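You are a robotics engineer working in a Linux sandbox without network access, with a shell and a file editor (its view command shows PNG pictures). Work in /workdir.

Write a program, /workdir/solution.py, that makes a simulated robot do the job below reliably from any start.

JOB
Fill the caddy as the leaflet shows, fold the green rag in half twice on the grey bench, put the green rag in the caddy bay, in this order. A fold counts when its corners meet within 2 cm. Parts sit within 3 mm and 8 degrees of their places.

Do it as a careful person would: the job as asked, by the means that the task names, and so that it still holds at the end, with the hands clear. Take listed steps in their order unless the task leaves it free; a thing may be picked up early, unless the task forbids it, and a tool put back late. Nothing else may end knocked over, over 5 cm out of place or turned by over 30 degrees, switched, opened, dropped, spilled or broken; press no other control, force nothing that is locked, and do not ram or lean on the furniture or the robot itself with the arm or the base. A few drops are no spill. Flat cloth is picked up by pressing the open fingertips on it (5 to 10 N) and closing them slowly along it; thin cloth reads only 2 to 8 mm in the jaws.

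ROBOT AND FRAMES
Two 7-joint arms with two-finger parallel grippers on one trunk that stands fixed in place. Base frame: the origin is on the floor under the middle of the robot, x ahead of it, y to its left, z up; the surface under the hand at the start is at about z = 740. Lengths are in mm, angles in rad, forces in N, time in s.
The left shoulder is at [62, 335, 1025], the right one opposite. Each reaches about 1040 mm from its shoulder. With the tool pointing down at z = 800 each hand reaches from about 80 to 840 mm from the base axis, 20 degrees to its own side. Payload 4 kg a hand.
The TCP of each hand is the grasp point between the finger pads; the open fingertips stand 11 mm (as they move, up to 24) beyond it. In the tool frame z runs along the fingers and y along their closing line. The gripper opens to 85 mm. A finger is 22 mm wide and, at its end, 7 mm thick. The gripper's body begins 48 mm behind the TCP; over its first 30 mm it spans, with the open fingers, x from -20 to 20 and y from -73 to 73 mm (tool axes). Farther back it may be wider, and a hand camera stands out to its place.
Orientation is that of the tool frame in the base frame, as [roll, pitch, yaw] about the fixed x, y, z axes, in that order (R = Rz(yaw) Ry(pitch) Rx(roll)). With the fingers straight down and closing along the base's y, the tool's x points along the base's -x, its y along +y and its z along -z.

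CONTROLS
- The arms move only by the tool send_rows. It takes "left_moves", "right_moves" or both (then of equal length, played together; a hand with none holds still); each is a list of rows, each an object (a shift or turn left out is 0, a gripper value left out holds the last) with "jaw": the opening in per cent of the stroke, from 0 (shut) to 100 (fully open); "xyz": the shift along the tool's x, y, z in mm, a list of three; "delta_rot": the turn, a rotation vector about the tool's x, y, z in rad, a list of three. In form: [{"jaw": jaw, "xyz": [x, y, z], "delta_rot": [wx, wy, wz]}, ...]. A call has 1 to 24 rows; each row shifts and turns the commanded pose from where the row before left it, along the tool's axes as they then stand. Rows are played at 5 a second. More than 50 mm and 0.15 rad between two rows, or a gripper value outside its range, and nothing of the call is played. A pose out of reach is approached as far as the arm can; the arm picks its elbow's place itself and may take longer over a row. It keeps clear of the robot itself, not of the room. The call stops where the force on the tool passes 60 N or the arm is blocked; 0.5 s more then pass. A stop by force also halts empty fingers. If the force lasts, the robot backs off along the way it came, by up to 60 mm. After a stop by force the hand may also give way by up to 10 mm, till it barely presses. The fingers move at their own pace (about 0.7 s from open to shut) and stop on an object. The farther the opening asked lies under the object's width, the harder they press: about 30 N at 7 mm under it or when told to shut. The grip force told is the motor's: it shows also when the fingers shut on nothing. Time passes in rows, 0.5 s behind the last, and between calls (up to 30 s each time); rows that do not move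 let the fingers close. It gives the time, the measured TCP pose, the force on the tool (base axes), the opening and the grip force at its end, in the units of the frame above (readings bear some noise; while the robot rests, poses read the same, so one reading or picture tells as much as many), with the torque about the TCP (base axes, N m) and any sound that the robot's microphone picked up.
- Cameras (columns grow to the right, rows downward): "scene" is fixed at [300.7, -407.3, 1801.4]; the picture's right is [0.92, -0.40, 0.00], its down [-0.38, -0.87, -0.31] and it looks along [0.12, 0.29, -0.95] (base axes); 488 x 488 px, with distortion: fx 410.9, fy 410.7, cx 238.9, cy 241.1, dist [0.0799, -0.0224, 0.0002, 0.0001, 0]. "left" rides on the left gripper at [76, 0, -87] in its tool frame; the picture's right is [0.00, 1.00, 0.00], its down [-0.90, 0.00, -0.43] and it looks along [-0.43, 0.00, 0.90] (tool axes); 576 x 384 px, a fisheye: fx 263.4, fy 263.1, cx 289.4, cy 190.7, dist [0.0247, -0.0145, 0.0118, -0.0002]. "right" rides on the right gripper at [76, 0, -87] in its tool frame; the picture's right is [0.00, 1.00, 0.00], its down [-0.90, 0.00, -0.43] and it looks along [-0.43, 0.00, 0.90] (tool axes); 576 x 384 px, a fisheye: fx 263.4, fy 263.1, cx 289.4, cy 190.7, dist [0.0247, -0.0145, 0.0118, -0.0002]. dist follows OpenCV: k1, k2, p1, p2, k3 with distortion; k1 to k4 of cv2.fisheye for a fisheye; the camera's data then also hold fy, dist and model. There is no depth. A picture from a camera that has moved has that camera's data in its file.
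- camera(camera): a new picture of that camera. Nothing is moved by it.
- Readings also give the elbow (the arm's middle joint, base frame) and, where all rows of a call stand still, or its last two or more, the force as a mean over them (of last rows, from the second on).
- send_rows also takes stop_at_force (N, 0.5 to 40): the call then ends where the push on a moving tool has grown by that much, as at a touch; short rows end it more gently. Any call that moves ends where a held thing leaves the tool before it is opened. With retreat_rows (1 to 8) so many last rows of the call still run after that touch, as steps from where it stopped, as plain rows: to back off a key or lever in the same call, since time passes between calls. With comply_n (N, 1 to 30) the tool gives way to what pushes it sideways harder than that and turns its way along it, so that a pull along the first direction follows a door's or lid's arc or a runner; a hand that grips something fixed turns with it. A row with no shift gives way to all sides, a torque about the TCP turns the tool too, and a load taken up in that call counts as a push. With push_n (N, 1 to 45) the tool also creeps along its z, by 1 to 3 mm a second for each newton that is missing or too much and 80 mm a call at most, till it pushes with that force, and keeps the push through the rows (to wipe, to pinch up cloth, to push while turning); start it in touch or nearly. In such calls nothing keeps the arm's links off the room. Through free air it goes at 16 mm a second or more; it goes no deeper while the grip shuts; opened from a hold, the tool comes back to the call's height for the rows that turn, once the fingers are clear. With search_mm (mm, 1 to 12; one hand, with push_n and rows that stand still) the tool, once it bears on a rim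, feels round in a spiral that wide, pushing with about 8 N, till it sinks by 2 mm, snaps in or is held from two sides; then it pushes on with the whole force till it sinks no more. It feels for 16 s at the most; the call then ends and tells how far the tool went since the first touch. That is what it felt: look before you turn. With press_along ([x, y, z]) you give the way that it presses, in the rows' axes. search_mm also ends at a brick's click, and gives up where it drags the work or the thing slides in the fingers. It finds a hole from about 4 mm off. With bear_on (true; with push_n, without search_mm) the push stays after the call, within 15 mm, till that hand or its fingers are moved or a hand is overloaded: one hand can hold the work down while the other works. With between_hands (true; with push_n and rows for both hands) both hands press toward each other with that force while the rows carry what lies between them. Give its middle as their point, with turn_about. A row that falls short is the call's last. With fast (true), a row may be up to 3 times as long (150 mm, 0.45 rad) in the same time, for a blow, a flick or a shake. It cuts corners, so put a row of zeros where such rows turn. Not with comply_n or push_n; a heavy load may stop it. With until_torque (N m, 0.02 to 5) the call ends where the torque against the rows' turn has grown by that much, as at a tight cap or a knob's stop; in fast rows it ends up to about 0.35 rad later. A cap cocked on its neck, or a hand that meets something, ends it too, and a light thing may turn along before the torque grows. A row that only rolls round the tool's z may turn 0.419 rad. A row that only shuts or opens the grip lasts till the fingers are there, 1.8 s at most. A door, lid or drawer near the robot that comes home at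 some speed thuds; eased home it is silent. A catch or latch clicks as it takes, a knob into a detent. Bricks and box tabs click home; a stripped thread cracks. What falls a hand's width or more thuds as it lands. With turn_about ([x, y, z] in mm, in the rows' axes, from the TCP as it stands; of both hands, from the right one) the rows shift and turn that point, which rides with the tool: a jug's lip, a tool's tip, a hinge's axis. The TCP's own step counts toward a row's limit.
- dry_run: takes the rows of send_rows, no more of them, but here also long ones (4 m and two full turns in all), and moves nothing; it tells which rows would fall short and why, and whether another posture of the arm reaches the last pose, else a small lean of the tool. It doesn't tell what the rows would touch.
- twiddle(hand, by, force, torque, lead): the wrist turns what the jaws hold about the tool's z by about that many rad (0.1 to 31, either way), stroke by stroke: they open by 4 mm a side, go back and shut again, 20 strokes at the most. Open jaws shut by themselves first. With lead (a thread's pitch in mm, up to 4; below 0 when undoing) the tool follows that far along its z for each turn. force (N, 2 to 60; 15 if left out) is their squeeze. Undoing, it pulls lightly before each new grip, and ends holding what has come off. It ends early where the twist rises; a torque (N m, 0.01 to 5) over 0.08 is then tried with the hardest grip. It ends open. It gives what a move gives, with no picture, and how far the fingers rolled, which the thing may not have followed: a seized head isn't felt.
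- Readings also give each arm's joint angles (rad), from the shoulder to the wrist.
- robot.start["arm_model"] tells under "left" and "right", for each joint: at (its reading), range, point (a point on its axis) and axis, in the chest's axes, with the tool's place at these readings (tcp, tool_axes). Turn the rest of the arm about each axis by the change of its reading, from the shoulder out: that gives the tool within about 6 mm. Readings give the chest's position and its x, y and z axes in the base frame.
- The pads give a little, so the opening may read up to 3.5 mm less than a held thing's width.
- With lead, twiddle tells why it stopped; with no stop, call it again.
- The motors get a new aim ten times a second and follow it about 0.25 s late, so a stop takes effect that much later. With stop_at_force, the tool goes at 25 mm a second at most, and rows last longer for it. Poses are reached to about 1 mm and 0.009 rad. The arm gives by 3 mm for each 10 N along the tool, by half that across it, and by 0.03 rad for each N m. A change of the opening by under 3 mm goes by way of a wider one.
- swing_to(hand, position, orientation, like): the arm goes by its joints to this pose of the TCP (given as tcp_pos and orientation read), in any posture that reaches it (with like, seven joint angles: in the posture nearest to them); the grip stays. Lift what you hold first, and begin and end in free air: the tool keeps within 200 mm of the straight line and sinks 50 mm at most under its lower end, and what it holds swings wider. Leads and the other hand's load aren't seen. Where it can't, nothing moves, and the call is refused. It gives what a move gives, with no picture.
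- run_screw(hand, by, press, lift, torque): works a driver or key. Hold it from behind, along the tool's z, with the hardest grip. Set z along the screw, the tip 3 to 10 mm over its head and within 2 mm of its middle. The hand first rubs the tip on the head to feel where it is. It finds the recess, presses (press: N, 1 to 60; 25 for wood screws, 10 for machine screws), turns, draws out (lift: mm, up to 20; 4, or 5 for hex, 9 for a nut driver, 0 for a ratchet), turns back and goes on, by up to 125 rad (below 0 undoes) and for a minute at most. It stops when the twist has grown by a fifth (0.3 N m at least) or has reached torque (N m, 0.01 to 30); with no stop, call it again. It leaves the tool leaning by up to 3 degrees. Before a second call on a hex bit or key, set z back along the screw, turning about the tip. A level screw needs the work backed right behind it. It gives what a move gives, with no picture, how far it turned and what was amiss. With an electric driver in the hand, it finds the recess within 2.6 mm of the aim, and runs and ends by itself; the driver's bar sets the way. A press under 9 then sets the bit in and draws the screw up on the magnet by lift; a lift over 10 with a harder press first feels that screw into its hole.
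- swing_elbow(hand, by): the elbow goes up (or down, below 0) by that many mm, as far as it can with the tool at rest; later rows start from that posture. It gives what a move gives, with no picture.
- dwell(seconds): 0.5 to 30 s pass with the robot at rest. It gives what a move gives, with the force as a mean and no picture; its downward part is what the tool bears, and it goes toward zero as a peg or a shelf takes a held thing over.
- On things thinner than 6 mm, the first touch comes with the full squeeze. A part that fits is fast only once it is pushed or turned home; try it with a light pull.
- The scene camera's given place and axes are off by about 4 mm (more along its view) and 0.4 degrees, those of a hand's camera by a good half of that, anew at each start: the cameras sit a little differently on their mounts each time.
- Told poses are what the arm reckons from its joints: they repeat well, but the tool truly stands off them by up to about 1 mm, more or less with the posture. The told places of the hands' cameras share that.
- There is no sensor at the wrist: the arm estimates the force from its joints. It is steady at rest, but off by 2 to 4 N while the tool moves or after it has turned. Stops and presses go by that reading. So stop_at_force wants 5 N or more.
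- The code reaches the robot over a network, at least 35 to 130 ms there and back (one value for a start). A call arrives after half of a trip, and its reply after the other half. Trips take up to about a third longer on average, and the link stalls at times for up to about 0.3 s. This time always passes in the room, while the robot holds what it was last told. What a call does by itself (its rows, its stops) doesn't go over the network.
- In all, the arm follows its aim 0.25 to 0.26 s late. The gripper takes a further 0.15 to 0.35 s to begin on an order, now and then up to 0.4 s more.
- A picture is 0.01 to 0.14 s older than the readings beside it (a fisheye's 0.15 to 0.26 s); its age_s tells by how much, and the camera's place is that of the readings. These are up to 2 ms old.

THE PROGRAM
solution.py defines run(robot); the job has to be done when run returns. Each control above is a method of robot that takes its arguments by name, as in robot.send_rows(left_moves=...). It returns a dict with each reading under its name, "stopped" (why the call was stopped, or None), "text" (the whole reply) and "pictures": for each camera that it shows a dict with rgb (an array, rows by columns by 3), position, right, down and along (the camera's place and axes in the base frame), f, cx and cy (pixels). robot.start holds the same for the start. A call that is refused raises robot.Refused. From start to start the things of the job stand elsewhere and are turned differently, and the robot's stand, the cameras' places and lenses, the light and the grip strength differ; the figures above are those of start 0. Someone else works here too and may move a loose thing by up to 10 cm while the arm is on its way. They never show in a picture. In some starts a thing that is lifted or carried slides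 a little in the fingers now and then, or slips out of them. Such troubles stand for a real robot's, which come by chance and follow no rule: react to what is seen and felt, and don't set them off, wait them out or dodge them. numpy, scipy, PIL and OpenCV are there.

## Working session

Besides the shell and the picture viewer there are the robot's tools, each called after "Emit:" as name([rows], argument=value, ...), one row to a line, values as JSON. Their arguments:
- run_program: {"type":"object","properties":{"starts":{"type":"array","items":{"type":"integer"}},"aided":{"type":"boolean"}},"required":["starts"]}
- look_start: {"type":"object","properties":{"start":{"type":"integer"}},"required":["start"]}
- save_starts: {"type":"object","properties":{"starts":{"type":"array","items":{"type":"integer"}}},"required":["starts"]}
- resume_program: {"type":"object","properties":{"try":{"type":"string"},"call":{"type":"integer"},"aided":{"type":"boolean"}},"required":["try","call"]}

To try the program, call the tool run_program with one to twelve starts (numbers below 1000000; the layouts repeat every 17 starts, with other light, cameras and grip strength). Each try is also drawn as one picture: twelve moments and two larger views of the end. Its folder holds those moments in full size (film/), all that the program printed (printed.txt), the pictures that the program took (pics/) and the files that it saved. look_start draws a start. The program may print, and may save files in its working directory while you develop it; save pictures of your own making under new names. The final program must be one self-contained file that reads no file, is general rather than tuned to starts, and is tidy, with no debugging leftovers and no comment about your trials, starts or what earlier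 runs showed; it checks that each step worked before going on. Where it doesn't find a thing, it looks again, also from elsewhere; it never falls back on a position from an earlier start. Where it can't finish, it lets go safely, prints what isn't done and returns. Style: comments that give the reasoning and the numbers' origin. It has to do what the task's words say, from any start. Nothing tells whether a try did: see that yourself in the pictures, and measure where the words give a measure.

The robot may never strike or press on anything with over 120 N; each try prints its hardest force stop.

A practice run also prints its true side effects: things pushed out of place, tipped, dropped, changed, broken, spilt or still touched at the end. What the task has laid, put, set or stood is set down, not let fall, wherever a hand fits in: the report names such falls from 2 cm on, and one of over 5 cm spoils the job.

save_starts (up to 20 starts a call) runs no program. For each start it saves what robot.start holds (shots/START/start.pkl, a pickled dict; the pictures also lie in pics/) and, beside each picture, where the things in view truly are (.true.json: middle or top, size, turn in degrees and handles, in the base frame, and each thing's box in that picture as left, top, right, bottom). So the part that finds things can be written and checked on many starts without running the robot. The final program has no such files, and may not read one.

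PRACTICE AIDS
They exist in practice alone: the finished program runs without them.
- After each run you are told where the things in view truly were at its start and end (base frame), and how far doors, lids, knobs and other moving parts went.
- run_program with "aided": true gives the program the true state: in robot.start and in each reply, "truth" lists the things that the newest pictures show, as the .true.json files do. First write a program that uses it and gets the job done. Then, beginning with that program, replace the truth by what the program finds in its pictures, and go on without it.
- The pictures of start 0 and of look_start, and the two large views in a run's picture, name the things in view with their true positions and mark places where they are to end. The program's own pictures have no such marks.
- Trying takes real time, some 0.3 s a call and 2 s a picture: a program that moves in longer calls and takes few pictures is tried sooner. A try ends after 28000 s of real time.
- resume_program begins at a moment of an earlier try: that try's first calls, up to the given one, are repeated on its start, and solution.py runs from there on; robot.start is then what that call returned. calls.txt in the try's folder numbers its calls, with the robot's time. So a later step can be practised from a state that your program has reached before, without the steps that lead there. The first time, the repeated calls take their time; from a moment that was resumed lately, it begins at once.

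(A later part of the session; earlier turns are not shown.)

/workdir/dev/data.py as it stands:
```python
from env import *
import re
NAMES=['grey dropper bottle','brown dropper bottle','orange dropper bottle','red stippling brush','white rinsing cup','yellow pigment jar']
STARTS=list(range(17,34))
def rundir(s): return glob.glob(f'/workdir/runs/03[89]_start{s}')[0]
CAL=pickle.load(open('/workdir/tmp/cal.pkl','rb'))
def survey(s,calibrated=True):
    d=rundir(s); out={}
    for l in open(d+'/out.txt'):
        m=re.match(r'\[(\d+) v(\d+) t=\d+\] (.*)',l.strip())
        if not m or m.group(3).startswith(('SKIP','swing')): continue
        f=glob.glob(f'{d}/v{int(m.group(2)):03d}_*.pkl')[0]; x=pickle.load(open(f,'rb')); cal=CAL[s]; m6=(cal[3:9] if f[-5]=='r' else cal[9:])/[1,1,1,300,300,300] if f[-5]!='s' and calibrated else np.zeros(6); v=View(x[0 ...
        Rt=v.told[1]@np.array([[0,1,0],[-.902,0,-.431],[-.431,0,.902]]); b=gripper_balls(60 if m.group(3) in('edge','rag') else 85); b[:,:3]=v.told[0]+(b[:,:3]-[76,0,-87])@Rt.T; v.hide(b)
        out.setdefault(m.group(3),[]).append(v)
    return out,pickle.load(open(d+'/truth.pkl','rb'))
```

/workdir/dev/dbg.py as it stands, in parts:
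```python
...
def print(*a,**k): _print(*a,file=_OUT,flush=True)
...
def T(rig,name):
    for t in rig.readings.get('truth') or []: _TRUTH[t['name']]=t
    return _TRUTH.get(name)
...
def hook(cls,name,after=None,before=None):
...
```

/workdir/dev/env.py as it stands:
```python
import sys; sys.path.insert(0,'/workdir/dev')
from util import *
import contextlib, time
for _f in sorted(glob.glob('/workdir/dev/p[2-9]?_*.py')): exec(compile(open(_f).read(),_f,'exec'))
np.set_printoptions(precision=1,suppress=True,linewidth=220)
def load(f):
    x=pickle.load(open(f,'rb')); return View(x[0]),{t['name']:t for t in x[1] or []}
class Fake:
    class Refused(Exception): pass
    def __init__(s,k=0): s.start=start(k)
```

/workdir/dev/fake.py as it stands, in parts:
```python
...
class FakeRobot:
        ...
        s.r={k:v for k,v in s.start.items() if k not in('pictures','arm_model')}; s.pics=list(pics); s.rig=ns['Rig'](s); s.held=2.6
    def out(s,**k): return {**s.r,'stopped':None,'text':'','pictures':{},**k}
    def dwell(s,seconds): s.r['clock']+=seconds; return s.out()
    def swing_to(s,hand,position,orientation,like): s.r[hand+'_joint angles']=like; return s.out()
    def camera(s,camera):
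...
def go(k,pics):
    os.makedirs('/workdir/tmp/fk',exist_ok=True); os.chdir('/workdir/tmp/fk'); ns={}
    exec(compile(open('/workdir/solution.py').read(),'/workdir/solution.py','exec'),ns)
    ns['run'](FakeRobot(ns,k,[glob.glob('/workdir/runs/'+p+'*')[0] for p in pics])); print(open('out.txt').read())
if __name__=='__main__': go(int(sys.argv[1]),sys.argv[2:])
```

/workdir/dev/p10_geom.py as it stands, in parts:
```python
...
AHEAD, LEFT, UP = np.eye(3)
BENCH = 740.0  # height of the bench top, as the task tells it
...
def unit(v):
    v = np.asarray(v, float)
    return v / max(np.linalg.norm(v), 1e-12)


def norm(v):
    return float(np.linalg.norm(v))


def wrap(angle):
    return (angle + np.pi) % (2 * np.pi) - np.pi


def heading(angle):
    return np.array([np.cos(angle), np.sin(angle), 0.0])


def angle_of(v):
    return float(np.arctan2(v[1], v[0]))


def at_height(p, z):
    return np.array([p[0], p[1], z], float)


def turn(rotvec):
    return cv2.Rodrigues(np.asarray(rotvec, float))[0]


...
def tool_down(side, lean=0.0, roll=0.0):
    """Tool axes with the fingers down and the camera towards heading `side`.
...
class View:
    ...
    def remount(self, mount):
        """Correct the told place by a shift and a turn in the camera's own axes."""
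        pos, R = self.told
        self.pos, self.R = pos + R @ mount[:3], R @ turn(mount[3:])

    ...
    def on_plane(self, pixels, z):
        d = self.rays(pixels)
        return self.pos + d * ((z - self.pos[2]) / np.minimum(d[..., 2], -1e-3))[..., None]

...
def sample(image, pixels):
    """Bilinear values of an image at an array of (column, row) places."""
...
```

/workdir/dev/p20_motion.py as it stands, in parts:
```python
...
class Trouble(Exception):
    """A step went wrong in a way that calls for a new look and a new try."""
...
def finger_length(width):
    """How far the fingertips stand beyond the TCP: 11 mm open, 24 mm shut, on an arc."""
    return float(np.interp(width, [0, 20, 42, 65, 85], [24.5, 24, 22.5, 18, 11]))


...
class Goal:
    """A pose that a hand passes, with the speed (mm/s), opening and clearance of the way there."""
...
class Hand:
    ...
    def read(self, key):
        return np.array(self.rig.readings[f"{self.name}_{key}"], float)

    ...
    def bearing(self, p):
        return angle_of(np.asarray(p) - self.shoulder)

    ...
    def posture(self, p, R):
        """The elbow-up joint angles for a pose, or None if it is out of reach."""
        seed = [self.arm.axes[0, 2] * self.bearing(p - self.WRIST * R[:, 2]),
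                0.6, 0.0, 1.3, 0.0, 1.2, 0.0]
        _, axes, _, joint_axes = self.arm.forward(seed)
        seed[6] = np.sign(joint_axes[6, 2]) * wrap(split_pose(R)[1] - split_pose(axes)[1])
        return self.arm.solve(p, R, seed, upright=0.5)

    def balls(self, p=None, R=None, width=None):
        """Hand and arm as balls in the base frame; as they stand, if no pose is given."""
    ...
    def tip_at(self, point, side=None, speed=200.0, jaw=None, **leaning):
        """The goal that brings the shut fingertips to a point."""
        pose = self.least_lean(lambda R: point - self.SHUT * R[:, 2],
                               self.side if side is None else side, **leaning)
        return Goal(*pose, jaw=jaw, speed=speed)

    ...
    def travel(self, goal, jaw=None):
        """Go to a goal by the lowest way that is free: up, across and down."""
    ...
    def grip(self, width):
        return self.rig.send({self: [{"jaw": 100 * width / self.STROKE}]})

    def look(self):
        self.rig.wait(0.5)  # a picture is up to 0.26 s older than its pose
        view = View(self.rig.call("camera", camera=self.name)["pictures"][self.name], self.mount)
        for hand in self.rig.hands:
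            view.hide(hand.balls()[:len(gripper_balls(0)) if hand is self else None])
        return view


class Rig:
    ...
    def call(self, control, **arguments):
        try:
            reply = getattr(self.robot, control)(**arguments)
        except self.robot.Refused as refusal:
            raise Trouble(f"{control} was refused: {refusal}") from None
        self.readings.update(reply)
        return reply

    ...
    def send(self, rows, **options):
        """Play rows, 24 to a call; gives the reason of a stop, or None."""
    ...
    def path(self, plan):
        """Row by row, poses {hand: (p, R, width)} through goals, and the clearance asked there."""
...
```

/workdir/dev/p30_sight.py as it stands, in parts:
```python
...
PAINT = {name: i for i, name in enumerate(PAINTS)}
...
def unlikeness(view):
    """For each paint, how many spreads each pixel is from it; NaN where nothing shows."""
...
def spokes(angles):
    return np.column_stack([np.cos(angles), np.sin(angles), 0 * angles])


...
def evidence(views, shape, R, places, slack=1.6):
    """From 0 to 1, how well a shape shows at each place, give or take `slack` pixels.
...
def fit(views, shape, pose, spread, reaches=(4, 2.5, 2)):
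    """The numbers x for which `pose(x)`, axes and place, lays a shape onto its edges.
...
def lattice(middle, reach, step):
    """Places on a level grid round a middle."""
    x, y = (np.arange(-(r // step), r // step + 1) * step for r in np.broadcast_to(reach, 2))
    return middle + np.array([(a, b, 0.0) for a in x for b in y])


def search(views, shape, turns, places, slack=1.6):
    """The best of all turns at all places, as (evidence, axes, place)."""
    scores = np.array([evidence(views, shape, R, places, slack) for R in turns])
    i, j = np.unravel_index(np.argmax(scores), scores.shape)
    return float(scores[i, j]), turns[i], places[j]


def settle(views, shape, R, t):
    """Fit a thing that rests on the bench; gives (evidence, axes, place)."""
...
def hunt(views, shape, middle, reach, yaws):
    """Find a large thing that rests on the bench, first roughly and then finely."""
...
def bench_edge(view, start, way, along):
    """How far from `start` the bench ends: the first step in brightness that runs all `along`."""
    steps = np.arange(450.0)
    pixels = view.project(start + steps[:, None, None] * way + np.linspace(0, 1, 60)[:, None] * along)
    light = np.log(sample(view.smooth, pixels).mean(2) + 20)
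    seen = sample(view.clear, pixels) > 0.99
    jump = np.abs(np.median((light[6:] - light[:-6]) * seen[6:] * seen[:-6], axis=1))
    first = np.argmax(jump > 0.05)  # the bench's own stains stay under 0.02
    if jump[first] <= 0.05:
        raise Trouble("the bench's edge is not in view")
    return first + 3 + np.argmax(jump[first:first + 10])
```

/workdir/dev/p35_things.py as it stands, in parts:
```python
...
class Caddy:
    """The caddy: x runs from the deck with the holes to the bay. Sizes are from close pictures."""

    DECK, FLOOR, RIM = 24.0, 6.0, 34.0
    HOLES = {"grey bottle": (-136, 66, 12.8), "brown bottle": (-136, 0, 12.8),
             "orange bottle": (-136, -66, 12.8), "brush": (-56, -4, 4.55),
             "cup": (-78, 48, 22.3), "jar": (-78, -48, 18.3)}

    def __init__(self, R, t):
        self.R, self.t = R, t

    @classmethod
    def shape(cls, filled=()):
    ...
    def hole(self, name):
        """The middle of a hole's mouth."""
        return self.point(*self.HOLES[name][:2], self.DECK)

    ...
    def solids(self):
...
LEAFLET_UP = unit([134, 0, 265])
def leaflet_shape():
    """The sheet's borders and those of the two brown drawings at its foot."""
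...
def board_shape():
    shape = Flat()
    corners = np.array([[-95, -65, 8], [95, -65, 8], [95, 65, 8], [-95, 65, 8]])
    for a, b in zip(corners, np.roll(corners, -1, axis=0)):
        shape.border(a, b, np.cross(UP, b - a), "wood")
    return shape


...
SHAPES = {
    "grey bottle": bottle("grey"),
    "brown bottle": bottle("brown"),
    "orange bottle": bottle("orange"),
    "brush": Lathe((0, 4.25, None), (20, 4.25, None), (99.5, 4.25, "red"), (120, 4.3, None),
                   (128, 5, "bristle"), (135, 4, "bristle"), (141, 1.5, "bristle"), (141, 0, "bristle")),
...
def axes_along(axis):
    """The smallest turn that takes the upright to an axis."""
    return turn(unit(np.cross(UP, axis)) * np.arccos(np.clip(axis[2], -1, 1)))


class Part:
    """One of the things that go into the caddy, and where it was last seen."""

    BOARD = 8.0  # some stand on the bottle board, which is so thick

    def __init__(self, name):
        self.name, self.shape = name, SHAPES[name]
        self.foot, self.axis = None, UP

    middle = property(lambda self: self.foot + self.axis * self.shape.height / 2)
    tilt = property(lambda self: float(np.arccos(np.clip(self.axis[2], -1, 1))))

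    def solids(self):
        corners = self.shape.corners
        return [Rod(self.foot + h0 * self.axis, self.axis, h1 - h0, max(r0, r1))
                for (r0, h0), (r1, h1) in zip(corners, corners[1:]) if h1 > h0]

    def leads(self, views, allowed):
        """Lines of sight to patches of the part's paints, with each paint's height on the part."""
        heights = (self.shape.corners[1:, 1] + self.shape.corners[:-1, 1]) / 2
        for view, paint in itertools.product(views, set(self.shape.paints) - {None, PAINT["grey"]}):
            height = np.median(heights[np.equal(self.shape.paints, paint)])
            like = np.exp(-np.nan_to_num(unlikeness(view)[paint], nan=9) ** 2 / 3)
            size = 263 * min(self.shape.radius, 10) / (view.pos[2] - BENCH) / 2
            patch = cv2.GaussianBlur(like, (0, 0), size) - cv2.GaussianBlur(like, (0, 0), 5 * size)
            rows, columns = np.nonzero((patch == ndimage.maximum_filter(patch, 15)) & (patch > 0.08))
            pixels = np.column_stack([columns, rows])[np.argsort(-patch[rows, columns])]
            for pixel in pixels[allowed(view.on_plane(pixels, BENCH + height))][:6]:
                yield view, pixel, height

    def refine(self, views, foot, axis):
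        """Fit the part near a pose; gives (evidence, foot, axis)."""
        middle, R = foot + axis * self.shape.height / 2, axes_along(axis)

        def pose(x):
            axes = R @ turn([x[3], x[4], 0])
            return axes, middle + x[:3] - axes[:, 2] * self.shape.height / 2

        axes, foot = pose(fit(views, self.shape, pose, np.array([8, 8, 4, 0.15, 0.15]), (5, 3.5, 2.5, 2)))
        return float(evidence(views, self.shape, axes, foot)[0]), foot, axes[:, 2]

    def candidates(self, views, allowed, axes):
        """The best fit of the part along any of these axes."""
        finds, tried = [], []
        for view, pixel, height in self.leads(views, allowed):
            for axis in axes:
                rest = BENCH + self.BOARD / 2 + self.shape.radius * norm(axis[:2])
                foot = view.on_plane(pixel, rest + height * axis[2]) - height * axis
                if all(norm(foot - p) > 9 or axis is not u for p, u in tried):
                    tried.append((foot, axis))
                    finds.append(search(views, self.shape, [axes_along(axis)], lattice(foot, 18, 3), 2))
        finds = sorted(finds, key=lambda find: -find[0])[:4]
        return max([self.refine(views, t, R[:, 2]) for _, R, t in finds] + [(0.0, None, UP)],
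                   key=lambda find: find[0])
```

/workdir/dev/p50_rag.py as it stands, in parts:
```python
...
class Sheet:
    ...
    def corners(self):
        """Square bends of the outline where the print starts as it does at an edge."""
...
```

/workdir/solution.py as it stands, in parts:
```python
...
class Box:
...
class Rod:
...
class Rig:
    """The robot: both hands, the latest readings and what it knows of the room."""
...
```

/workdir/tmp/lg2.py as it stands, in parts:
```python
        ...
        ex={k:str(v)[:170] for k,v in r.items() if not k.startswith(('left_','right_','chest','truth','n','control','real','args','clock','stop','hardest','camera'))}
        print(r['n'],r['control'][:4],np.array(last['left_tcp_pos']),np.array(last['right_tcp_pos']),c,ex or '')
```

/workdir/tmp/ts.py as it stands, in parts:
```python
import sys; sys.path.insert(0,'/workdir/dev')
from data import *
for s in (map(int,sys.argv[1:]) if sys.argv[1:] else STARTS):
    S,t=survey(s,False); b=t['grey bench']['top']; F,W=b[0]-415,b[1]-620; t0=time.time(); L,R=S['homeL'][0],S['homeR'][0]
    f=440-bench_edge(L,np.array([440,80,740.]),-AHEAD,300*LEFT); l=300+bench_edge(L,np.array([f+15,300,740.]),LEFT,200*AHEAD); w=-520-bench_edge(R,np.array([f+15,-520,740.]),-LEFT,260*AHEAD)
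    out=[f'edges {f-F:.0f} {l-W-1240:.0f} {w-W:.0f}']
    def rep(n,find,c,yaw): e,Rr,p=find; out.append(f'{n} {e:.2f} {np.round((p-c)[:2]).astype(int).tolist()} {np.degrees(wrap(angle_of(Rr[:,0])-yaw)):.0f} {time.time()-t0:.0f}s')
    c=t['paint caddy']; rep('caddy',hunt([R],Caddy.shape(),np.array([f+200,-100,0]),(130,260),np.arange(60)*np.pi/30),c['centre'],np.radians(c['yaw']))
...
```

```bash
cd /workdir/dev; python3 - <<'E'
s=open('p30_sight.py').read()
a=s.index('    light = np.log(sample(view.smooth')
s=s[:a]+'''    light = sample(view.smooth, pixels).mean(2) + 20
    seen = sample(view.clear, pixels) > 0.99
    jump = (light[6:] - light[:-6]) * seen[6:] * seen[:-6]
    low, high = np.percentile(jump / light[3:-3], [30, 70], axis=1)
    found = np.maximum(low, -high) > 0.05  # the bench's own stains stay under 0.02
    if not found.any():
        raise Trouble("the bench's edge is not in view")
    first = np.argmax(found)
    return first + 3 + np.argmax(np.abs(np.median(jump[first:first + 10], axis=1)))
'''
open('p30_sight.py','w').write(s)

s=open('p35_things.py').read()
a=s.index('    def leads(self')
s=s[:a]+'''    def leads(self, views, allowed):
        """Lines of sight to patches of the part's paints, with each paint's height on the part."""
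        heights = (self.shape.corners[1:, 1] + self.shape.corners[:-1, 1]) / 2
        for view, paint in itertools.product(views, set(self.shape.paints) - {None, PAINT["grey"]}):
            height = np.median(heights[np.equal(self.shape.paints, paint)])
            like = np.exp(-np.nan_to_num(unlikeness(view)[paint], nan=9) ** 2 / 3)
            size = 263 * min(self.shape.radius, 10) / (view.pos[2] - BENCH) / 2
            patch = cv2.GaussianBlur(like, (0, 0), size) - cv2.GaussianBlur(like, (0, 0), 5 * size)
            rows, columns = np.nonzero((patch == ndimage.maximum_filter(patch, 15)) & (patch > 0.08))
            pixels = np.column_stack([columns, rows])[np.argsort(-patch[rows, columns])]
            for pixel in pixels[allowed(view.on_plane(pixels, BENCH + height))][:6]:
                yield view, pixel, height

    def refine(self, views, foot, R, spread, reaches=(5, 3.5, 2.5, 2)):
        """Fit the part near a pose; gives (evidence, foot, axis).

        `spread` is how far its middle may be off along the axes R, and turned about the first two.
        """
        half = self.shape.height / 2

        def pose(x):
            axes = R @ turn([x[3], x[4], 0])
            return axes, foot + R @ (x[:3] + half * UP) - half * axes[:, 2]

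        axes, place = pose(fit(views, self.shape, pose, np.array(spread), reaches))
        return float(evidence(views, self.shape, axes, place)[0]), place, axes[:, 2]

    def best_fit(self, views, allowed, axes, ground):
        """The best fit of the part along any of these axes, on a ground of about that height."""
        finds, tried = [], []
        for (view, pixel, height), axis in itertools.product(self.leads(views, allowed), axes):
            rest = ground + self.shape.radius * norm(axis[:2])
            foot = view.on_plane(pixel, rest + height * axis[2]) - height * axis
            if all(norm(foot - p) > 9 or axis is not u for p, u in tried):
                tried.append((foot, axis))
                finds.append(search(views, self.shape, [axes_along(axis)], lattice(foot, 18, 3), 2))
        fits = [self.refine(views, t, R, [6, 6, 6, 0.15, 0.15])
                for _, R, t in sorted(finds, key=lambda find: -find[0])[:4]]
        return max([(0.0, None, UP)] + [f for f in fits if allowed(f[1])], key=lambda f: f[0])

    def find(self, views, allowed):
        """Look for the part standing, then lying, then on the caddy's deck; tells if it was found."""
        lying = list(spokes(np.arange(14) * np.pi / 7))
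        best = (0.0, None, UP)
        if self.foot is not None:
            best = self.refine(views, self.foot, axes_along(self.axis), [6, 6, 6, 0.15, 0.15])
        for axes, ground in (([UP], 4), (lying, 4), ([UP] + lying, Caddy.DECK)):
            if best[0] < self.SURE:
                best = max(best, self.best_fit(views, allowed, axes, BENCH + ground), key=lambda f: f[0])
        self.foot, self.axis = best[1:] if best[0] > self.SEEN else (None, UP)
        if self.foot is not None and self.tilt < 0.11 and self.foot[2] < BENCH + 2 * self.BOARD:
            level = BENCH + self.BOARD * (self.foot[2] > BENCH + self.BOARD / 2)
            self.foot, self.axis = at_height(self.middle, level), UP
        return self.foot is not None
'''
s=s.replace('''which is so thick
''','''which is so thick
    SEEN, SURE = 0.33, 0.45  # evidence; chance likenesses on the bench stay under 0.3
''')
open('p35_things.py','w').write(s)
E
cat > p38_site.py <<'E'


# ---------------------------------------------------------------- the site

class Site:
    """The bench and what stands on it, as the hands' cameras find them."""

    def __init__(self, rig):
        self.rig, self.solids = rig, rig.room.solids
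        self.filled = []
        for hand in rig.hands:
            self.go_home(hand)
        left, right = rig.left.look(), rig.right.look()
        self.find_bench(left, right)
        self.find_caddy([right])
        views = self.overview()
        self.find_leaflet(views)
        self.calibrate(rig.right, [right] + views)
        self.go_home(rig.right, -450)
        self.calibrate(rig.left, [left])
        self.go_home(rig.left)
        self.find_bench(left, right)

    def go_home(self, hand, y=None):
        """High over the bench's middle, elbow up and the camera facing ahead."""
        y = (300 if hand is self.rig.left else -300) if y is None else y
        hand.travel(hand.tip_at(np.array([450.0, y, 1060.0]), 0.0), jaw=Hand.STROKE)
        q = hand.posture(hand.p, hand.R)
        if q is not None and np.abs(q - hand.q).max() > 0.8:
            self.rig.call("swing_to", hand=hand.name, position=hand.p.tolist(),
                          orientation=hand.read("orientation").tolist(), like=q.tolist())

    def find_bench(self, left, right):
        """Each edge is sought outwards from under the hands."""
        self.front = 440 - bench_edge(left, np.array([440, 80, BENCH]), -AHEAD, 300 * LEFT)
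        self.left = 300 + bench_edge(left, np.array([self.front + 15, 300, BENCH]), LEFT, 200 * AHEAD)
        self.wall = -480 - bench_edge(right, np.array([self.front + 15, -480, BENCH]), -LEFT, 280 * AHEAD)
        # The bench is 830 mm deep; a table as high adjoins it from 245 mm behind its front.
        self.solids.update({
            "bench": [Box([self.front + 415, (self.left + self.wall) / 2, BENCH - 40],
                          [830, self.left - self.wall, 40])],
            "next table": [Box([self.front + 645, self.left + 405, BENCH - 40], [800, 800, 40])],
            "wall": [Box([700, self.wall - 50, 0], [2000, 100, 2500])]})

    def set_caddy(self, R, t):
        self.caddy = Caddy(R, t)
        self.solids.update(self.caddy.solids())

    def find_caddy(self, views):
        seen, R, t = hunt(views, Caddy.shape(self.filled), np.array([self.front + 220, -100, 0]), (190, 330),
                          np.arange(60) * np.pi / 30)
        if seen < 0.45:
            raise Trouble("the caddy is not in view")
        self.set_caddy(R, t)

    def track_caddy(self, view):
        """Follow the caddy's small shifts; tells whether it is still there."""
        seen, R, t = settle([view], Caddy.shape(self.filled), self.caddy.R, self.caddy.t)
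        if seen > 0.4:
            self.set_caddy(R, t)
        return seen > 0.4

    def overview(self):
        """Four views of the bench's right half; the last ones also show the leaflet's foot."""
        places = ((110, self.caddy.t[1] - 170), (110, self.wall + 180), (310, self.wall + 180),
                  (340, self.caddy.t[1] - 130))
        return [self.rig.right.view(np.array([self.front + x, y, BENCH]), 410, (0.0, 0.7, -0.7))
                for x, y in places]

    def find_leaflet(self, views):
        seen, R, t = hunt(views, leaflet_shape(), np.array([self.front + 400, -200, 0]), (160, 300),
                          np.linspace(-0.7, 0.7, 23))
        if seen < 0.4:
            raise Trouble("the leaflet is not in view")
        leaning = R @ axes_along(LEAFLET_UP)
        self.solids["leaflet"] = [Box(t + 20 * leaning[:, 0], [40, 420, 297], leaning),
                                  Box(t + 120 * R[:, 0], [150, 420, 100], R)]

    def calibrate(self, hand, views):
        """Find how a camera sits on its mount: only then do all its views of the caddy agree.

        The views turn and shift, as turning about one point would leave the camera's roll open.
        """
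        for distance, side, y in ((300, -1.4, 40), (220, 1.4, -40)):
            target = self.caddy.point(-100, y, Caddy.DECK)
            views = views + [hand.view(target, distance, hand.bearing(target) + side * np.array([1, 0.6, 0]))]
        R, t = self.caddy.R, self.caddy.t

        def pose(x):
            for view in views:
                view.remount(x[3:])
            return turn(UP * x[2]) @ R, t + [x[0], x[1], 0]

        # The task tells the mounts' errors: some 2 mm, more along the view, and 0.25 degrees.
        x = fit(views, Caddy.shape(), pose, np.array([10, 10, 0.1, 3, 3, 5, 0.004, 0.004, 0.004]),
                (7, 5, 3, 2))
        hand.mount = x[3:]
        self.set_caddy(*pose(x))

    def note(self, part):
        """Enter a part, as it now stands, among the obstacles."""
        self.solids[part.name] = [] if part.foot is None else part.solids()

    def find_parts(self, parts):
        """Find parts anew; the grey bottle comes last, as its cap is like the others'."""
        def allowed(points):
            taken = [solid.distance(points) < 4 for name in SHAPES if name != part.name
                     for solid in self.solids.get(name, [])]
            return ((self.solids["bench"][0].distance(points * [1, 1, 0] + BENCH * UP) < 25)
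                    & (points[..., 0] < self.front + 560) & ~np.any(taken, axis=0))

        views = self.overview()
        for part in parts:
            self.solids.pop(part.name, None)
        for part in sorted(parts, key=lambda part: part.name == "grey bottle"):
            part.find(views, allowed)
            self.note(part)
            if part.name == "brush" and part.foot is not None and "board" not in self.solids:
                self.find_board(views, part.foot)
        return views

    def find_board(self, views, socket):
        """The brush starts in a socket near the middle of the bottle board."""
        seen, R, t = hunt(views, board_shape(), socket, 15, np.arange(30) * np.pi / 30)
        self.solids["board"] = [Box(t, [190, 130, Part.BOARD], R)] * (seen > 0.4)
        self.solids["socket"] = [Rod(socket, UP, 18, 10)]

    def free_spots(self, near):
        """Bare places on the bench to set a part down, the nearest first."""
        spots = lattice(np.array([self.front + 260, self.wall + 330, BENCH]), (215, 240), 30)
        others = [solid for name, solids in self.solids.items() if name != "bench" for solid in solids]
        spots = spots[np.min([solid.distance(spots + 5 * UP) for solid in others], axis=0) > 48]
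        return spots[np.argsort(np.linalg.norm(spots - near, axis=1))]
E
cat > p40_parts.py <<'E'


# ------------------------------------------------------- filling the caddy

class Grasp:
    """A way to hold a part across its axis.

    The tool leans by `lean` from the axis, and its fingertips stand `depth`
    beyond the axis point `height` above the foot.
    """

    def __init__(self, part, height, depth, lean):
        self.part, self.height, self.depth, self.lean = part, height, depth, lean
        self.width = 2 * part.shape.radius

    def pose(self, foot, axis, side):
        R = axes_along(axis) @ tool_down(side, self.lean)
        return foot + self.height * axis + (self.depth - finger_length(self.width)) * R[:, 2], R

    def lowest(self, foot, axis, side):
        """Height of the lowest corner of the opened fingertips."""
        R = self.pose(foot, axis, side)[1]
        return (foot[2] + self.height * axis[2] + self.depth * R[2, 2]
                - np.abs(R[2, :2]) @ [11, self.width / 2 + 15])


class PartWork:
    """Puts the parts into their holes with the right hand."""

    # Where the pads meet each part's axis: on its full width, and clear of the 18 mm deep holes.
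    HEIGHTS = {"bottle": 37.0, "brush": 90.0, "cup": 39.0, "jar": 33.0}
    PLAY = 16.0  # the fingers open so much wider than the part
    SIDES = np.arange(24) * np.pi / 12

    def __init__(self, rig, site):
        self.rig, self.site, self.hand = rig, site, rig.right
        self.parts = [Part(name) for name in SHAPES]
        self.held = None  # foot and axis of the held part in the tool frame

    # -- planning

    def room_at(self, grasp, foot, axis, side):
        """A mark for a pose of the hand: its clearance there and just above, or -inf."""
        hand, (p, R) = self.hand, grasp.pose(foot, axis, side)
        lifts = (0, 35, 80)
        ease = min(hand.ease(p + z * UP, R) for z in lifts)
        if ease < 0.08:
            return -np.inf
        gap = min(self.rig.gap({hand: (p + z * UP, R, grasp.width + self.PLAY)},
                               [grasp.part.name, "bench", "deck"])[0] for z in lifts)
        body = hand.balls(p, R, grasp.width)[40:]  # the fingertips are kept up by their depth
        return min(gap, self.rig.room.gap(body, [grasp.part.name])[0], 14) + 3 * min(ease, 0.5)

    def best_side(self, grasp, foot, axis, ground):
        """The roomiest side for a grasp whose fingertips stay above a ground, as (mark, side)."""
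        sides = [side for side in angle_of(axis) + self.SIDES if grasp.lowest(foot, axis, side) > ground]
        return max([(-np.inf, 0.0)] + [(self.room_at(grasp, foot, axis, side), side) for side in sides])

    def choose(self, part, height, leans, places):
        """The first grasp with good room at the part and at one of the places, else the roomiest.

        A place is (foot, axis, height of its ground). Gives the grasp, its side and the place.
        """
        ground = part.foot[2] - part.shape.radius * norm(part.axis[:2]) + 1
        best = (1.5, None)
        for lean, depth in itertools.product(leans, (11, 7, 3)):
            grasp = Grasp(part, height, depth, lean)
            mark, side = self.best_side(grasp, part.foot, part.axis, ground)
            for place in places:
                if mark > best[0]:
                    both = min(mark, self.best_side(grasp, *place)[0])
                    best = (both, (grasp, side, place)) if both > best[0] else best
                if best[0] > 7:
                    return best[1]
        return best[1]

    def plan(self, part):
        """Straight into the hole if the part stands; else it is first stood up on the bench.

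        If the arm cannot do that as the part lies, it is laid down pointing away from the arm.
        """
        caddy, height = self.site.caddy, self.HEIGHTS[part.name.split()[-1]]
        leans = sorted(np.arange(-1.65, 1.7, 0.15), key=abs)
        choice = None
        if part.tilt < 0.06 or part.name == "brush":
            mouth = caddy.hole(part.name)
            seat = at_height(mouth, BENCH + Caddy.FLOOR)
            choice = self.choose(part, height, leans, [(seat, UP, mouth[2] + 3)])
            if choice:
                return (*choice, True)
        spots, height = self.site.free_spots(part.foot), min(height, 0.6 * part.shape.height)
        spots = spots[np.linalg.norm(spots - part.foot, axis=1) > 60 * (part.tilt < 0.06)][:40:4]
        if part.name != "brush":
            choice = self.choose(part, height, leans[:15], [(spot, UP, BENCH + 3) for spot in spots])
        if not choice and part.tilt > 1:
            spots = self.site.free_spots(np.array([520, -400, BENCH]))[:40:4]
            ways = [heading(self.hand.bearing(spot) + side) for spot in spots for side in (1.2, -1.2)]
            places = [(spot + part.shape.radius * UP - part.shape.height / 2 * way, way, BENCH + 1)
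                      for spot, way in zip(np.repeat(spots, 2, axis=0), ways)]
            choice = self.choose(part, height, leans[::-1][:12], places)
        if not choice:
            raise Trouble(f"the hand finds no room to move the {part.name}")
        return (*choice, False)

    # -- moves

    def creep(self, p, R, step, force=6.0):
        """Go straight to a pose in short rows; tells whether a touch ended that."""
        return bool(self.hand.go(Goal(p, R, speed=5 * step), touching=list(self.site.solids),
                                 stop_at_force=force))

    def put_at(self, p, R):
        """A short move, with what it misses made up for: poses are reached to only 1 mm."""
        for _ in range(2):
            if norm(p - self.hand.p) > 0.3:
                self.hand.go(Goal(p, R, speed=70), touching=list(self.site.solids))

    def check(self, part):
        """Measure a part again from close by."""
        slack = [4, 4, 0.01, 1e-4, 1e-4] if part.tilt < 0.06 else [2, 2, 2, 0.04, 0.04]
        seen, foot, axis = part.refine([self.hand.look()], part.foot, axes_along(part.axis), slack, (9, 5, 3))
        if seen < 0.25:
            raise Trouble(f"the {part.name} is not where it was")
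        part.foot, part.axis = foot, axis

    def pick(self, grasp, side):
        hand, part = self.hand, grasp.part
        p, R = grasp.pose(part.foot, part.axis, side)
        top = max(part.foot[2], part.foot[2] + part.shape.height * part.axis[2]) + part.shape.radius
        above = top + 5 - grasp.lowest(part.foot, part.axis, side)
        hand.travel(Goal(p + above * UP, R), jaw=grasp.width + self.PLAY)
        self.check(part)
        p, R = grasp.pose(part.foot, part.axis, side)
        self.put_at(p + above * UP, R)
        if self.creep(p, R, 5) and norm(hand.p - p) > 4:
            raise Trouble(f"the fingers met something beside the {part.name}")
        self.check(part)
        self.put_at(*grasp.pose(part.foot, part.axis, side))
        hand.grip(0)
        if abs(hand.width - grasp.width + 1.5) > 3.5:
            raise Trouble(f"the fingers missed the {part.name}")
        # The jaws have centred the part and set it square to themselves.
        flat = np.array([1, 0, 1])
        point = (part.foot + grasp.height * part.axis - hand.p) @ hand.R * flat
        axis = unit(part.axis @ hand.R * flat)
        self.hold(grasp, point - grasp.height * axis, axis)
        self.site.solids.pop(part.name)
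        hand.go(Goal(hand.p + 28 * UP, speed=50), touching=["bench", "board", "socket", "bay", "deck"])

    def hold(self, grasp, foot, axis):
        self.held, shape = (foot, axis), grasp.part.shape
        heights = np.linspace(shape.radius, shape.height - shape.radius, 6)
        self.hand.load = np.column_stack([foot + heights[:, None] * axis, np.full(6, 1.2 * shape.radius)])

    def carrying(self, grasp, foot, axis, side):
        """The hand's pose that brings the part, as it really is held, to a place."""
        R = grasp.pose(foot, axis, side)[1]
        R = turn(np.cross(R @ self.held[1], axis)) @ R
        return foot - R @ self.held[0], R

    def check_held(self, grasp, view):
        """Measure how the part sits in the fingers: it may have slid or swung between the pads."""
        hand, part = self.hand, grasp.part
        axis = hand.R @ self.held[1]
        axes = np.column_stack([np.cross(hand.R[:, 1], axis), hand.R[:, 1], axis])
        seen, foot, axis = part.refine([view], hand.p + hand.R @ self.held[0], axes,
                                       [0.5, 0.5, 2, 0.002, 0.01], (12, 7, 4, 2.5))
        if abs(hand.width - grasp.width + 1.5) > 4:
            raise Trouble(f"the {part.name} has slipped")
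        self.hold(grasp, (foot - hand.p) @ hand.R, axis @ hand.R)

    def release(self, grasp, part):
        hand = self.hand
        part.foot, part.axis = hand.p + hand.R @ self.held[0], hand.R @ self.held[1]
        hand.grip(grasp.width + self.PLAY - 4)
        self.held, hand.load = None, np.empty((0, 4))
        top = part.foot[2] + part.shape.height * max(part.axis[2], 0) + part.shape.radius
        hand.go(Goal(hand.p + (top + 15 - hand.tip[2]) * UP, speed=70), touching=list(self.site.solids))
        self.site.note(part)

    def set_down(self, grasp, foot, axis, ground):
        side = self.best_side(grasp, foot, axis, ground)[1]
        self.hand.travel(Goal(*self.carrying(grasp, foot + 35 * UP, axis, side)))
        self.check_held(grasp, self.hand.look())
        self.put_at(*self.carrying(grasp, foot + 9 * UP, axis, side))
        self.creep(*self.carrying(grasp, foot - 5 * UP, axis, side), 1.2, 5.0)
        self.release(grasp, grasp.part)

    def insert(self, grasp, seat, axis, ground):
        """The holes are only 1 mm wider than the parts: aim by sight, then feel for the hole."""
        hand, site, part = self.hand, self.site, grasp.part
        side = self.best_side(grasp, seat, axis, ground)[1]

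        def over(height):
            return self.carrying(grasp, site.caddy.hole(part.name) + height * UP, UP, side)

        def sunk():
            return site.caddy.hole(part.name)[2] - (hand.p + hand.R @ self.held[0])[2]

        hand.travel(Goal(*over(30)))
        view = hand.look()
        if not site.track_caddy(view):
            raise Trouble("the caddy is not where it was")
        self.check_held(grasp, view)
        self.put_at(*over(4))
        depth = Caddy.DECK - Caddy.FLOOR
        if self.creep(*over(-depth - 5), 1.5, 5.0) and sunk() < depth - 4:
            self.rig.send({hand: [{}] * 3}, push_n=10, search_mm=4, press_along=(-UP @ hand.R).tolist())
        if sunk() < depth - 4:
            raise Trouble(f"the {part.name} does not go into its hole")
        self.release(grasp, part)

    def fill(self):
        self.site.find_parts(self.parts)
        for part in self.parts:
            for attempt in range(4):
                grasp, side, place, final = self.plan(part)
                self.pick(grasp, side)
                if final:
                    self.insert(grasp, *place)
                    self.site.filled.append(part.name)
                    break
                self.set_down(grasp, *place)
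                self.site.find_parts([part])
E
cat > dbg_parts.py <<'E'
TN=dict(zip(SHAPES,['grey dropper bottle','brown dropper bottle','orange dropper bottle','red stippling brush','white rinsing cup','yellow pigment jar']))
def _r(v,k=1): return str(np.round(v,k).tolist()).replace(', ',',')
def _err(rig,part):
    t=T(rig,TN[part.name]); return f"{_r(part.middle-t['centre'],0)} tilt {np.degrees(part.tilt):.0f}/{t['tilt']}" if t and part.foot is not None else 'none'
def _cad(s):
    t=T(s.rig,'paint caddy'); return t and f"cad {_r((s.caddy.t-t['centre'])[:2])} {np.degrees(s.caddy.yaw)-t['yaw']:.1f}"
hook(Site,'__init__',lambda s,r,rig: note(rig,'site',s.front,s.left,s.wall,_cad(s),_r(rig.right.mount*[1,1,1,300,300,300])))
hook(Site,'find_parts',lambda s,r,parts: note(s.rig,'found',*[p.name[:3]+' '+_err(s.rig,p) for p in parts]))
hook(PartWork,'plan',lambda s,r,part: note(s.rig,'plan',part.name,f'lean {r[0].lean:.2f} d{r[0].depth} side {wrap(r[1]):.1f}',r[3] or (_r(r[2][0],0),_r(r[2][1]))))
_SEEN=[]
hook(Part,'refine',lambda s,r,*a,**k: _SEEN.append(r[0]))
hook(PartWork,'check',lambda s,r,part: note(s.rig,f' check {_SEEN[-1]:.2f}',_err(s.rig,part)))
hook(PartWork,'check_held',lambda s,r,g,v: note(s.rig,f' held {_SEEN[-1]:.2f} w{s.hand.width}',_r(s._h[0]),'>',_r(s.held[0]),_r(np.degrees(s.held[1]-s._h[1])[:2]),_cad(s.site)),lambda s,*a: setattr(s,'_h',s.held))
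def _foot(s): return _r(s.hand.p+s.hand.R@s.held[0]-s.site.caddy.hole(s._part.name))
hook(PartWork,'pick',before=lambda s,g,side: setattr(s,'_part',g.part))
hook(PartWork,'creep',lambda s,r,*a,**k: s.held and note(s.rig,' creep',r,_foot(s),_r(s.hand.force,0)))
hook(PartWork,'release',lambda s,r,g,p: note(s.rig,' released',_err(s.rig,p),T(s.rig,TN[p.name])['foot_top_z'][0],T(s.rig,'paint caddy')['centre'][:2]),lambda s,*a: note(s.rig,' at',_foot(s),_r(s.hand.force,0)))
E
cat > t_parts.py <<'E'
def run(robot):
    rig=Rig(robot)
    try:
        site=Site(rig); w=PartWork(rig,site); w.fill(); site.go_home(rig.right); rig.right.look()
    except Trouble as e: note(rig,'TROUBLE',e)
    except Exception: print(_tb.format_exc()[-900:])
E
sed -i "s/'pictures':{},/'pictures':{},/" fake.py
export OMP_NUM_THREADS=1 OPENBLAS_NUM_THREADS=1; sed -i 's/260\*AHEAD/280*AHEAD/; s/-520/-480/g' ../tmp/ts.py; python3 ../tmp/ts.py | cut -d'|' -f1 | tr '\n' ';'
cat > ../tmp/tplan.py <<'E'
import sys; sys.path.insert(0,'/workdir/dev')
from data import *
def setup(s):
    S,t=survey(s); rig=Rig(Fake(s%17)); b=t['grey bench']['top']
    rig.readings.update({'left_tcp_pos':[450,300,1085],'left_orientation':[np.pi,0,0],'left_elbow':[250,320,1400]})
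    site=Site.__new__(Site); site.rig,site.solids,site.filled=rig,rig.room.solids,[]
    site.find_bench(S['homeL'][0],S['homeR'][0]); site.find_caddy(S['homeR']); site.find_leaflet(S['survey']); site.overview=lambda:S['survey']
    w=PartWork(rig,site); site.find_parts(w.parts); return w,site,t
if __name__=='__main__':
  for s in (map(int,sys.argv[1:]) if sys.argv[1:] else STARTS):
    t0=time.time(); w,site,t=setup(s); out=[]
    for p in w.parts:
        if p.foot is None: out.append(p.name+' NOT FOUND'); continue
        for _ in range(4):
            try: g,side,place,final=w.plan(p)
            except Trouble as e: out.append(str(e)); break
            out.append(f"{p.name[:3]} l{g.lean:.2f} d{g.depth} m{w.room_at(g,p.foot,p.axis,side):.0f}/{w.best_side(g,*place)[0]:.0f}"+('' if final else f' >{place[0].round().tolist()}{place[1].round(1).tolist()}').replace(' ',''))
            p.foot,p.axis=place[:2]; site.note(p)
            if final: break
    print(s,' | '.join(out),f'{time.time()-t0:.0f}s',flush=True)
E
python3 ../tmp/tplan.py
```

```text
17 edges -10 5 3 ;18 edges -3 2 -7 ;19 edges -2 6 4 ;20 edges -2 6 1 ;21 edges 0 0 -1 ;22 edges -3 4 -4 ;23 edges -2 2 -3 ;24 edges -1 7 2 ;25 edges -1 2 2 ;26 edges -2 8 3 ;27 edges -3 4 5 ;28 edges -5 4 -6 ;29 edges -5 4 0 ;30 edges 2 3 -4 ;31 edges -2 6 -4 ;32 edges 2 8 -13 ;33 edges -1 5 1 ;17 gre l-0.00 d11 m14/16 | bro l-0.00 d11 m14/16 | ora l-0.00 d11 m15/16 | bru l-0.00 d11 m15/16 | cup l-0.00 d11 m15/15>[354.0,-550.0,740.0][0.0,0.0,1.0] | cup l-0.00 d11 m15/15 | jar l-0.00 d11 m16/7 13s
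18 gre l-0.00 d11 m16/15 | bro l0.15 d11 m7/16 | ora l-0.00 d11 m14/16 | bru l-0.00 d11 m16/16 | cup l-0.00 d11 m16/14 | jar l-0.00 d11 m16/7 14s
19 gre l-0.00 d11 m15/16 | bro l-0.00 d11 m16/16 | ora l-0.00 d11 m15/16 | bru l-0.00 d11 m16/16 | cup l-0.00 d11 m15/14 | jar l-0.00 d11 m15/7 13s
20 gre l-0.00 d11 m14/15 | bro l-0.00 d11 m16/15 | ora l-0.00 d11 m16/15 | bru l-0.00 d11 m15/15 | cup l0.15 d11 m14/15 | jar l-0.00 d7 m15/8 20s
21 gre l0.30 d11 m15/15 | bro l0.30 d11 m15/16 | ora l-0.00 d11 m15/15 | bru l-0.00 d11 m14/16 | cup l-0.00 d11 m15/12 | jar l0.60 d11 m14/15>[254.0,-225.0,740.0][0.0,0.0,1.0] | jar l0.30 d7 m14/14 14s
22 grey bottle NOT FOUND | bro l-0.00 d11 m15/15 | ora l-0.00 d11 m15/15 | bru l-0.00 d11 m16/16 | cup l-0.00 d11 m16/11 | jar l-0.00 d11 m15/7 18s
23 gre l-0.00 d11 m15/15 | bro l-0.00 d11 m15/16 | ora l-0.00 d11 m15/16 | bru l-0.00 d11 m16/16 | cup l-0.00 d11 m16/16 | jar l-0.00 d11 m16/7 10s
24 gre l-0.00 d11 m15/15 | bro l-0.00 d11 m15/15 | ora l-0.00 d11 m15/15 | bru l-0.00 d11 m16/16 | cup l0.15 d11 m15/14 | jar l-0.00 d11 m15/7 12s
25 gre l-0.00 d11 m16/15 | bro l-0.00 d11 m16/15 | ora l-0.00 d11 m16/15 | bru l-0.00 d11 m16/16 | cup l0.15 d11 m14/16>[407.0,-620.0,740.0][0.0,0.0,1.0] | cup l-0.00 d11 m15/13 | jar l-0.00 d11 m15/7 13s
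26 gre l-0.00 d11 m16/15 | bro l-0.00 d11 m16/15 | ora l-0.00 d11 m15/16 | bru l-0.00 d11 m16/16 | cup l-0.00 d11 m14/14 | jar l-0.00 d11 m15/7 12s
27 gre l0.15 d11 m14/16 | bro l-0.00 d11 m16/15 | ora l-0.00 d11 m11/15 | bru l-0.00 d11 m16/16 | cup l-0.00 d11 m16/16>[397.0,-754.0,740.0][0.0,0.0,1.0] | cup l-0.00 d11 m16/15 | jar l-0.00 d7 m15/8 20s
28 gre l-0.00 d11 m15/15 | bro l-0.00 d11 m16/16 | ora l-0.00 d11 m16/16 | bru l-0.00 d11 m16/16 | cup l-0.00 d11 m15/14 | jar l-0.00 d11 m15/7 11s
29 gre l-1.05 d7 m15/15>[595.0,-360.0,740.0][0.0,0.0,1.0] | gre l-0.00 d11 m16/15 | bro l-0.00 d11 m15/15 | ora l-0.00 d11 m15/15 | bru l-0.00 d11 m15/16 | cup l-0.00 d11 m15/14 | jar l0.15 d7 m15/15 12s
30 gre l0.45 d11 m14/16 | bro l-0.00 d11 m15/15 | ora l-0.00 d11 m12/15 | bru l-0.00 d11 m15/15 | cup l-0.00 d11 m15/13 | jar l-0.00 d7 m15/8 11s
31 gre l-0.00 d11 m15/16 | bro l0.15 d11 m15/16 | ora l-0.00 d11 m16/15 | bru l-0.00 d11 m16/16 | cup l-0.00 d11 m16/14 | jar l-0.00 d7 m15/8 10s
32 gre l-0.00 d11 m15/16 | bro l-0.00 d11 m16/16 | ora l-0.00 d11 m16/15 | bru l-0.00 d11 m16/16 | cup l-0.00 d11 m14/14 | jar l-0.00 d11 m16/7 9s
33 gre l-0.00 d11 m15/16 | bro l-0.00 d11 m16/16 | ora l-0.00 d11 m16/16 | bru l-0.00 d11 m16/16 | cup l-0.00 d11 m15/16 | jar l-0.00 d11 m14/7 9s
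```

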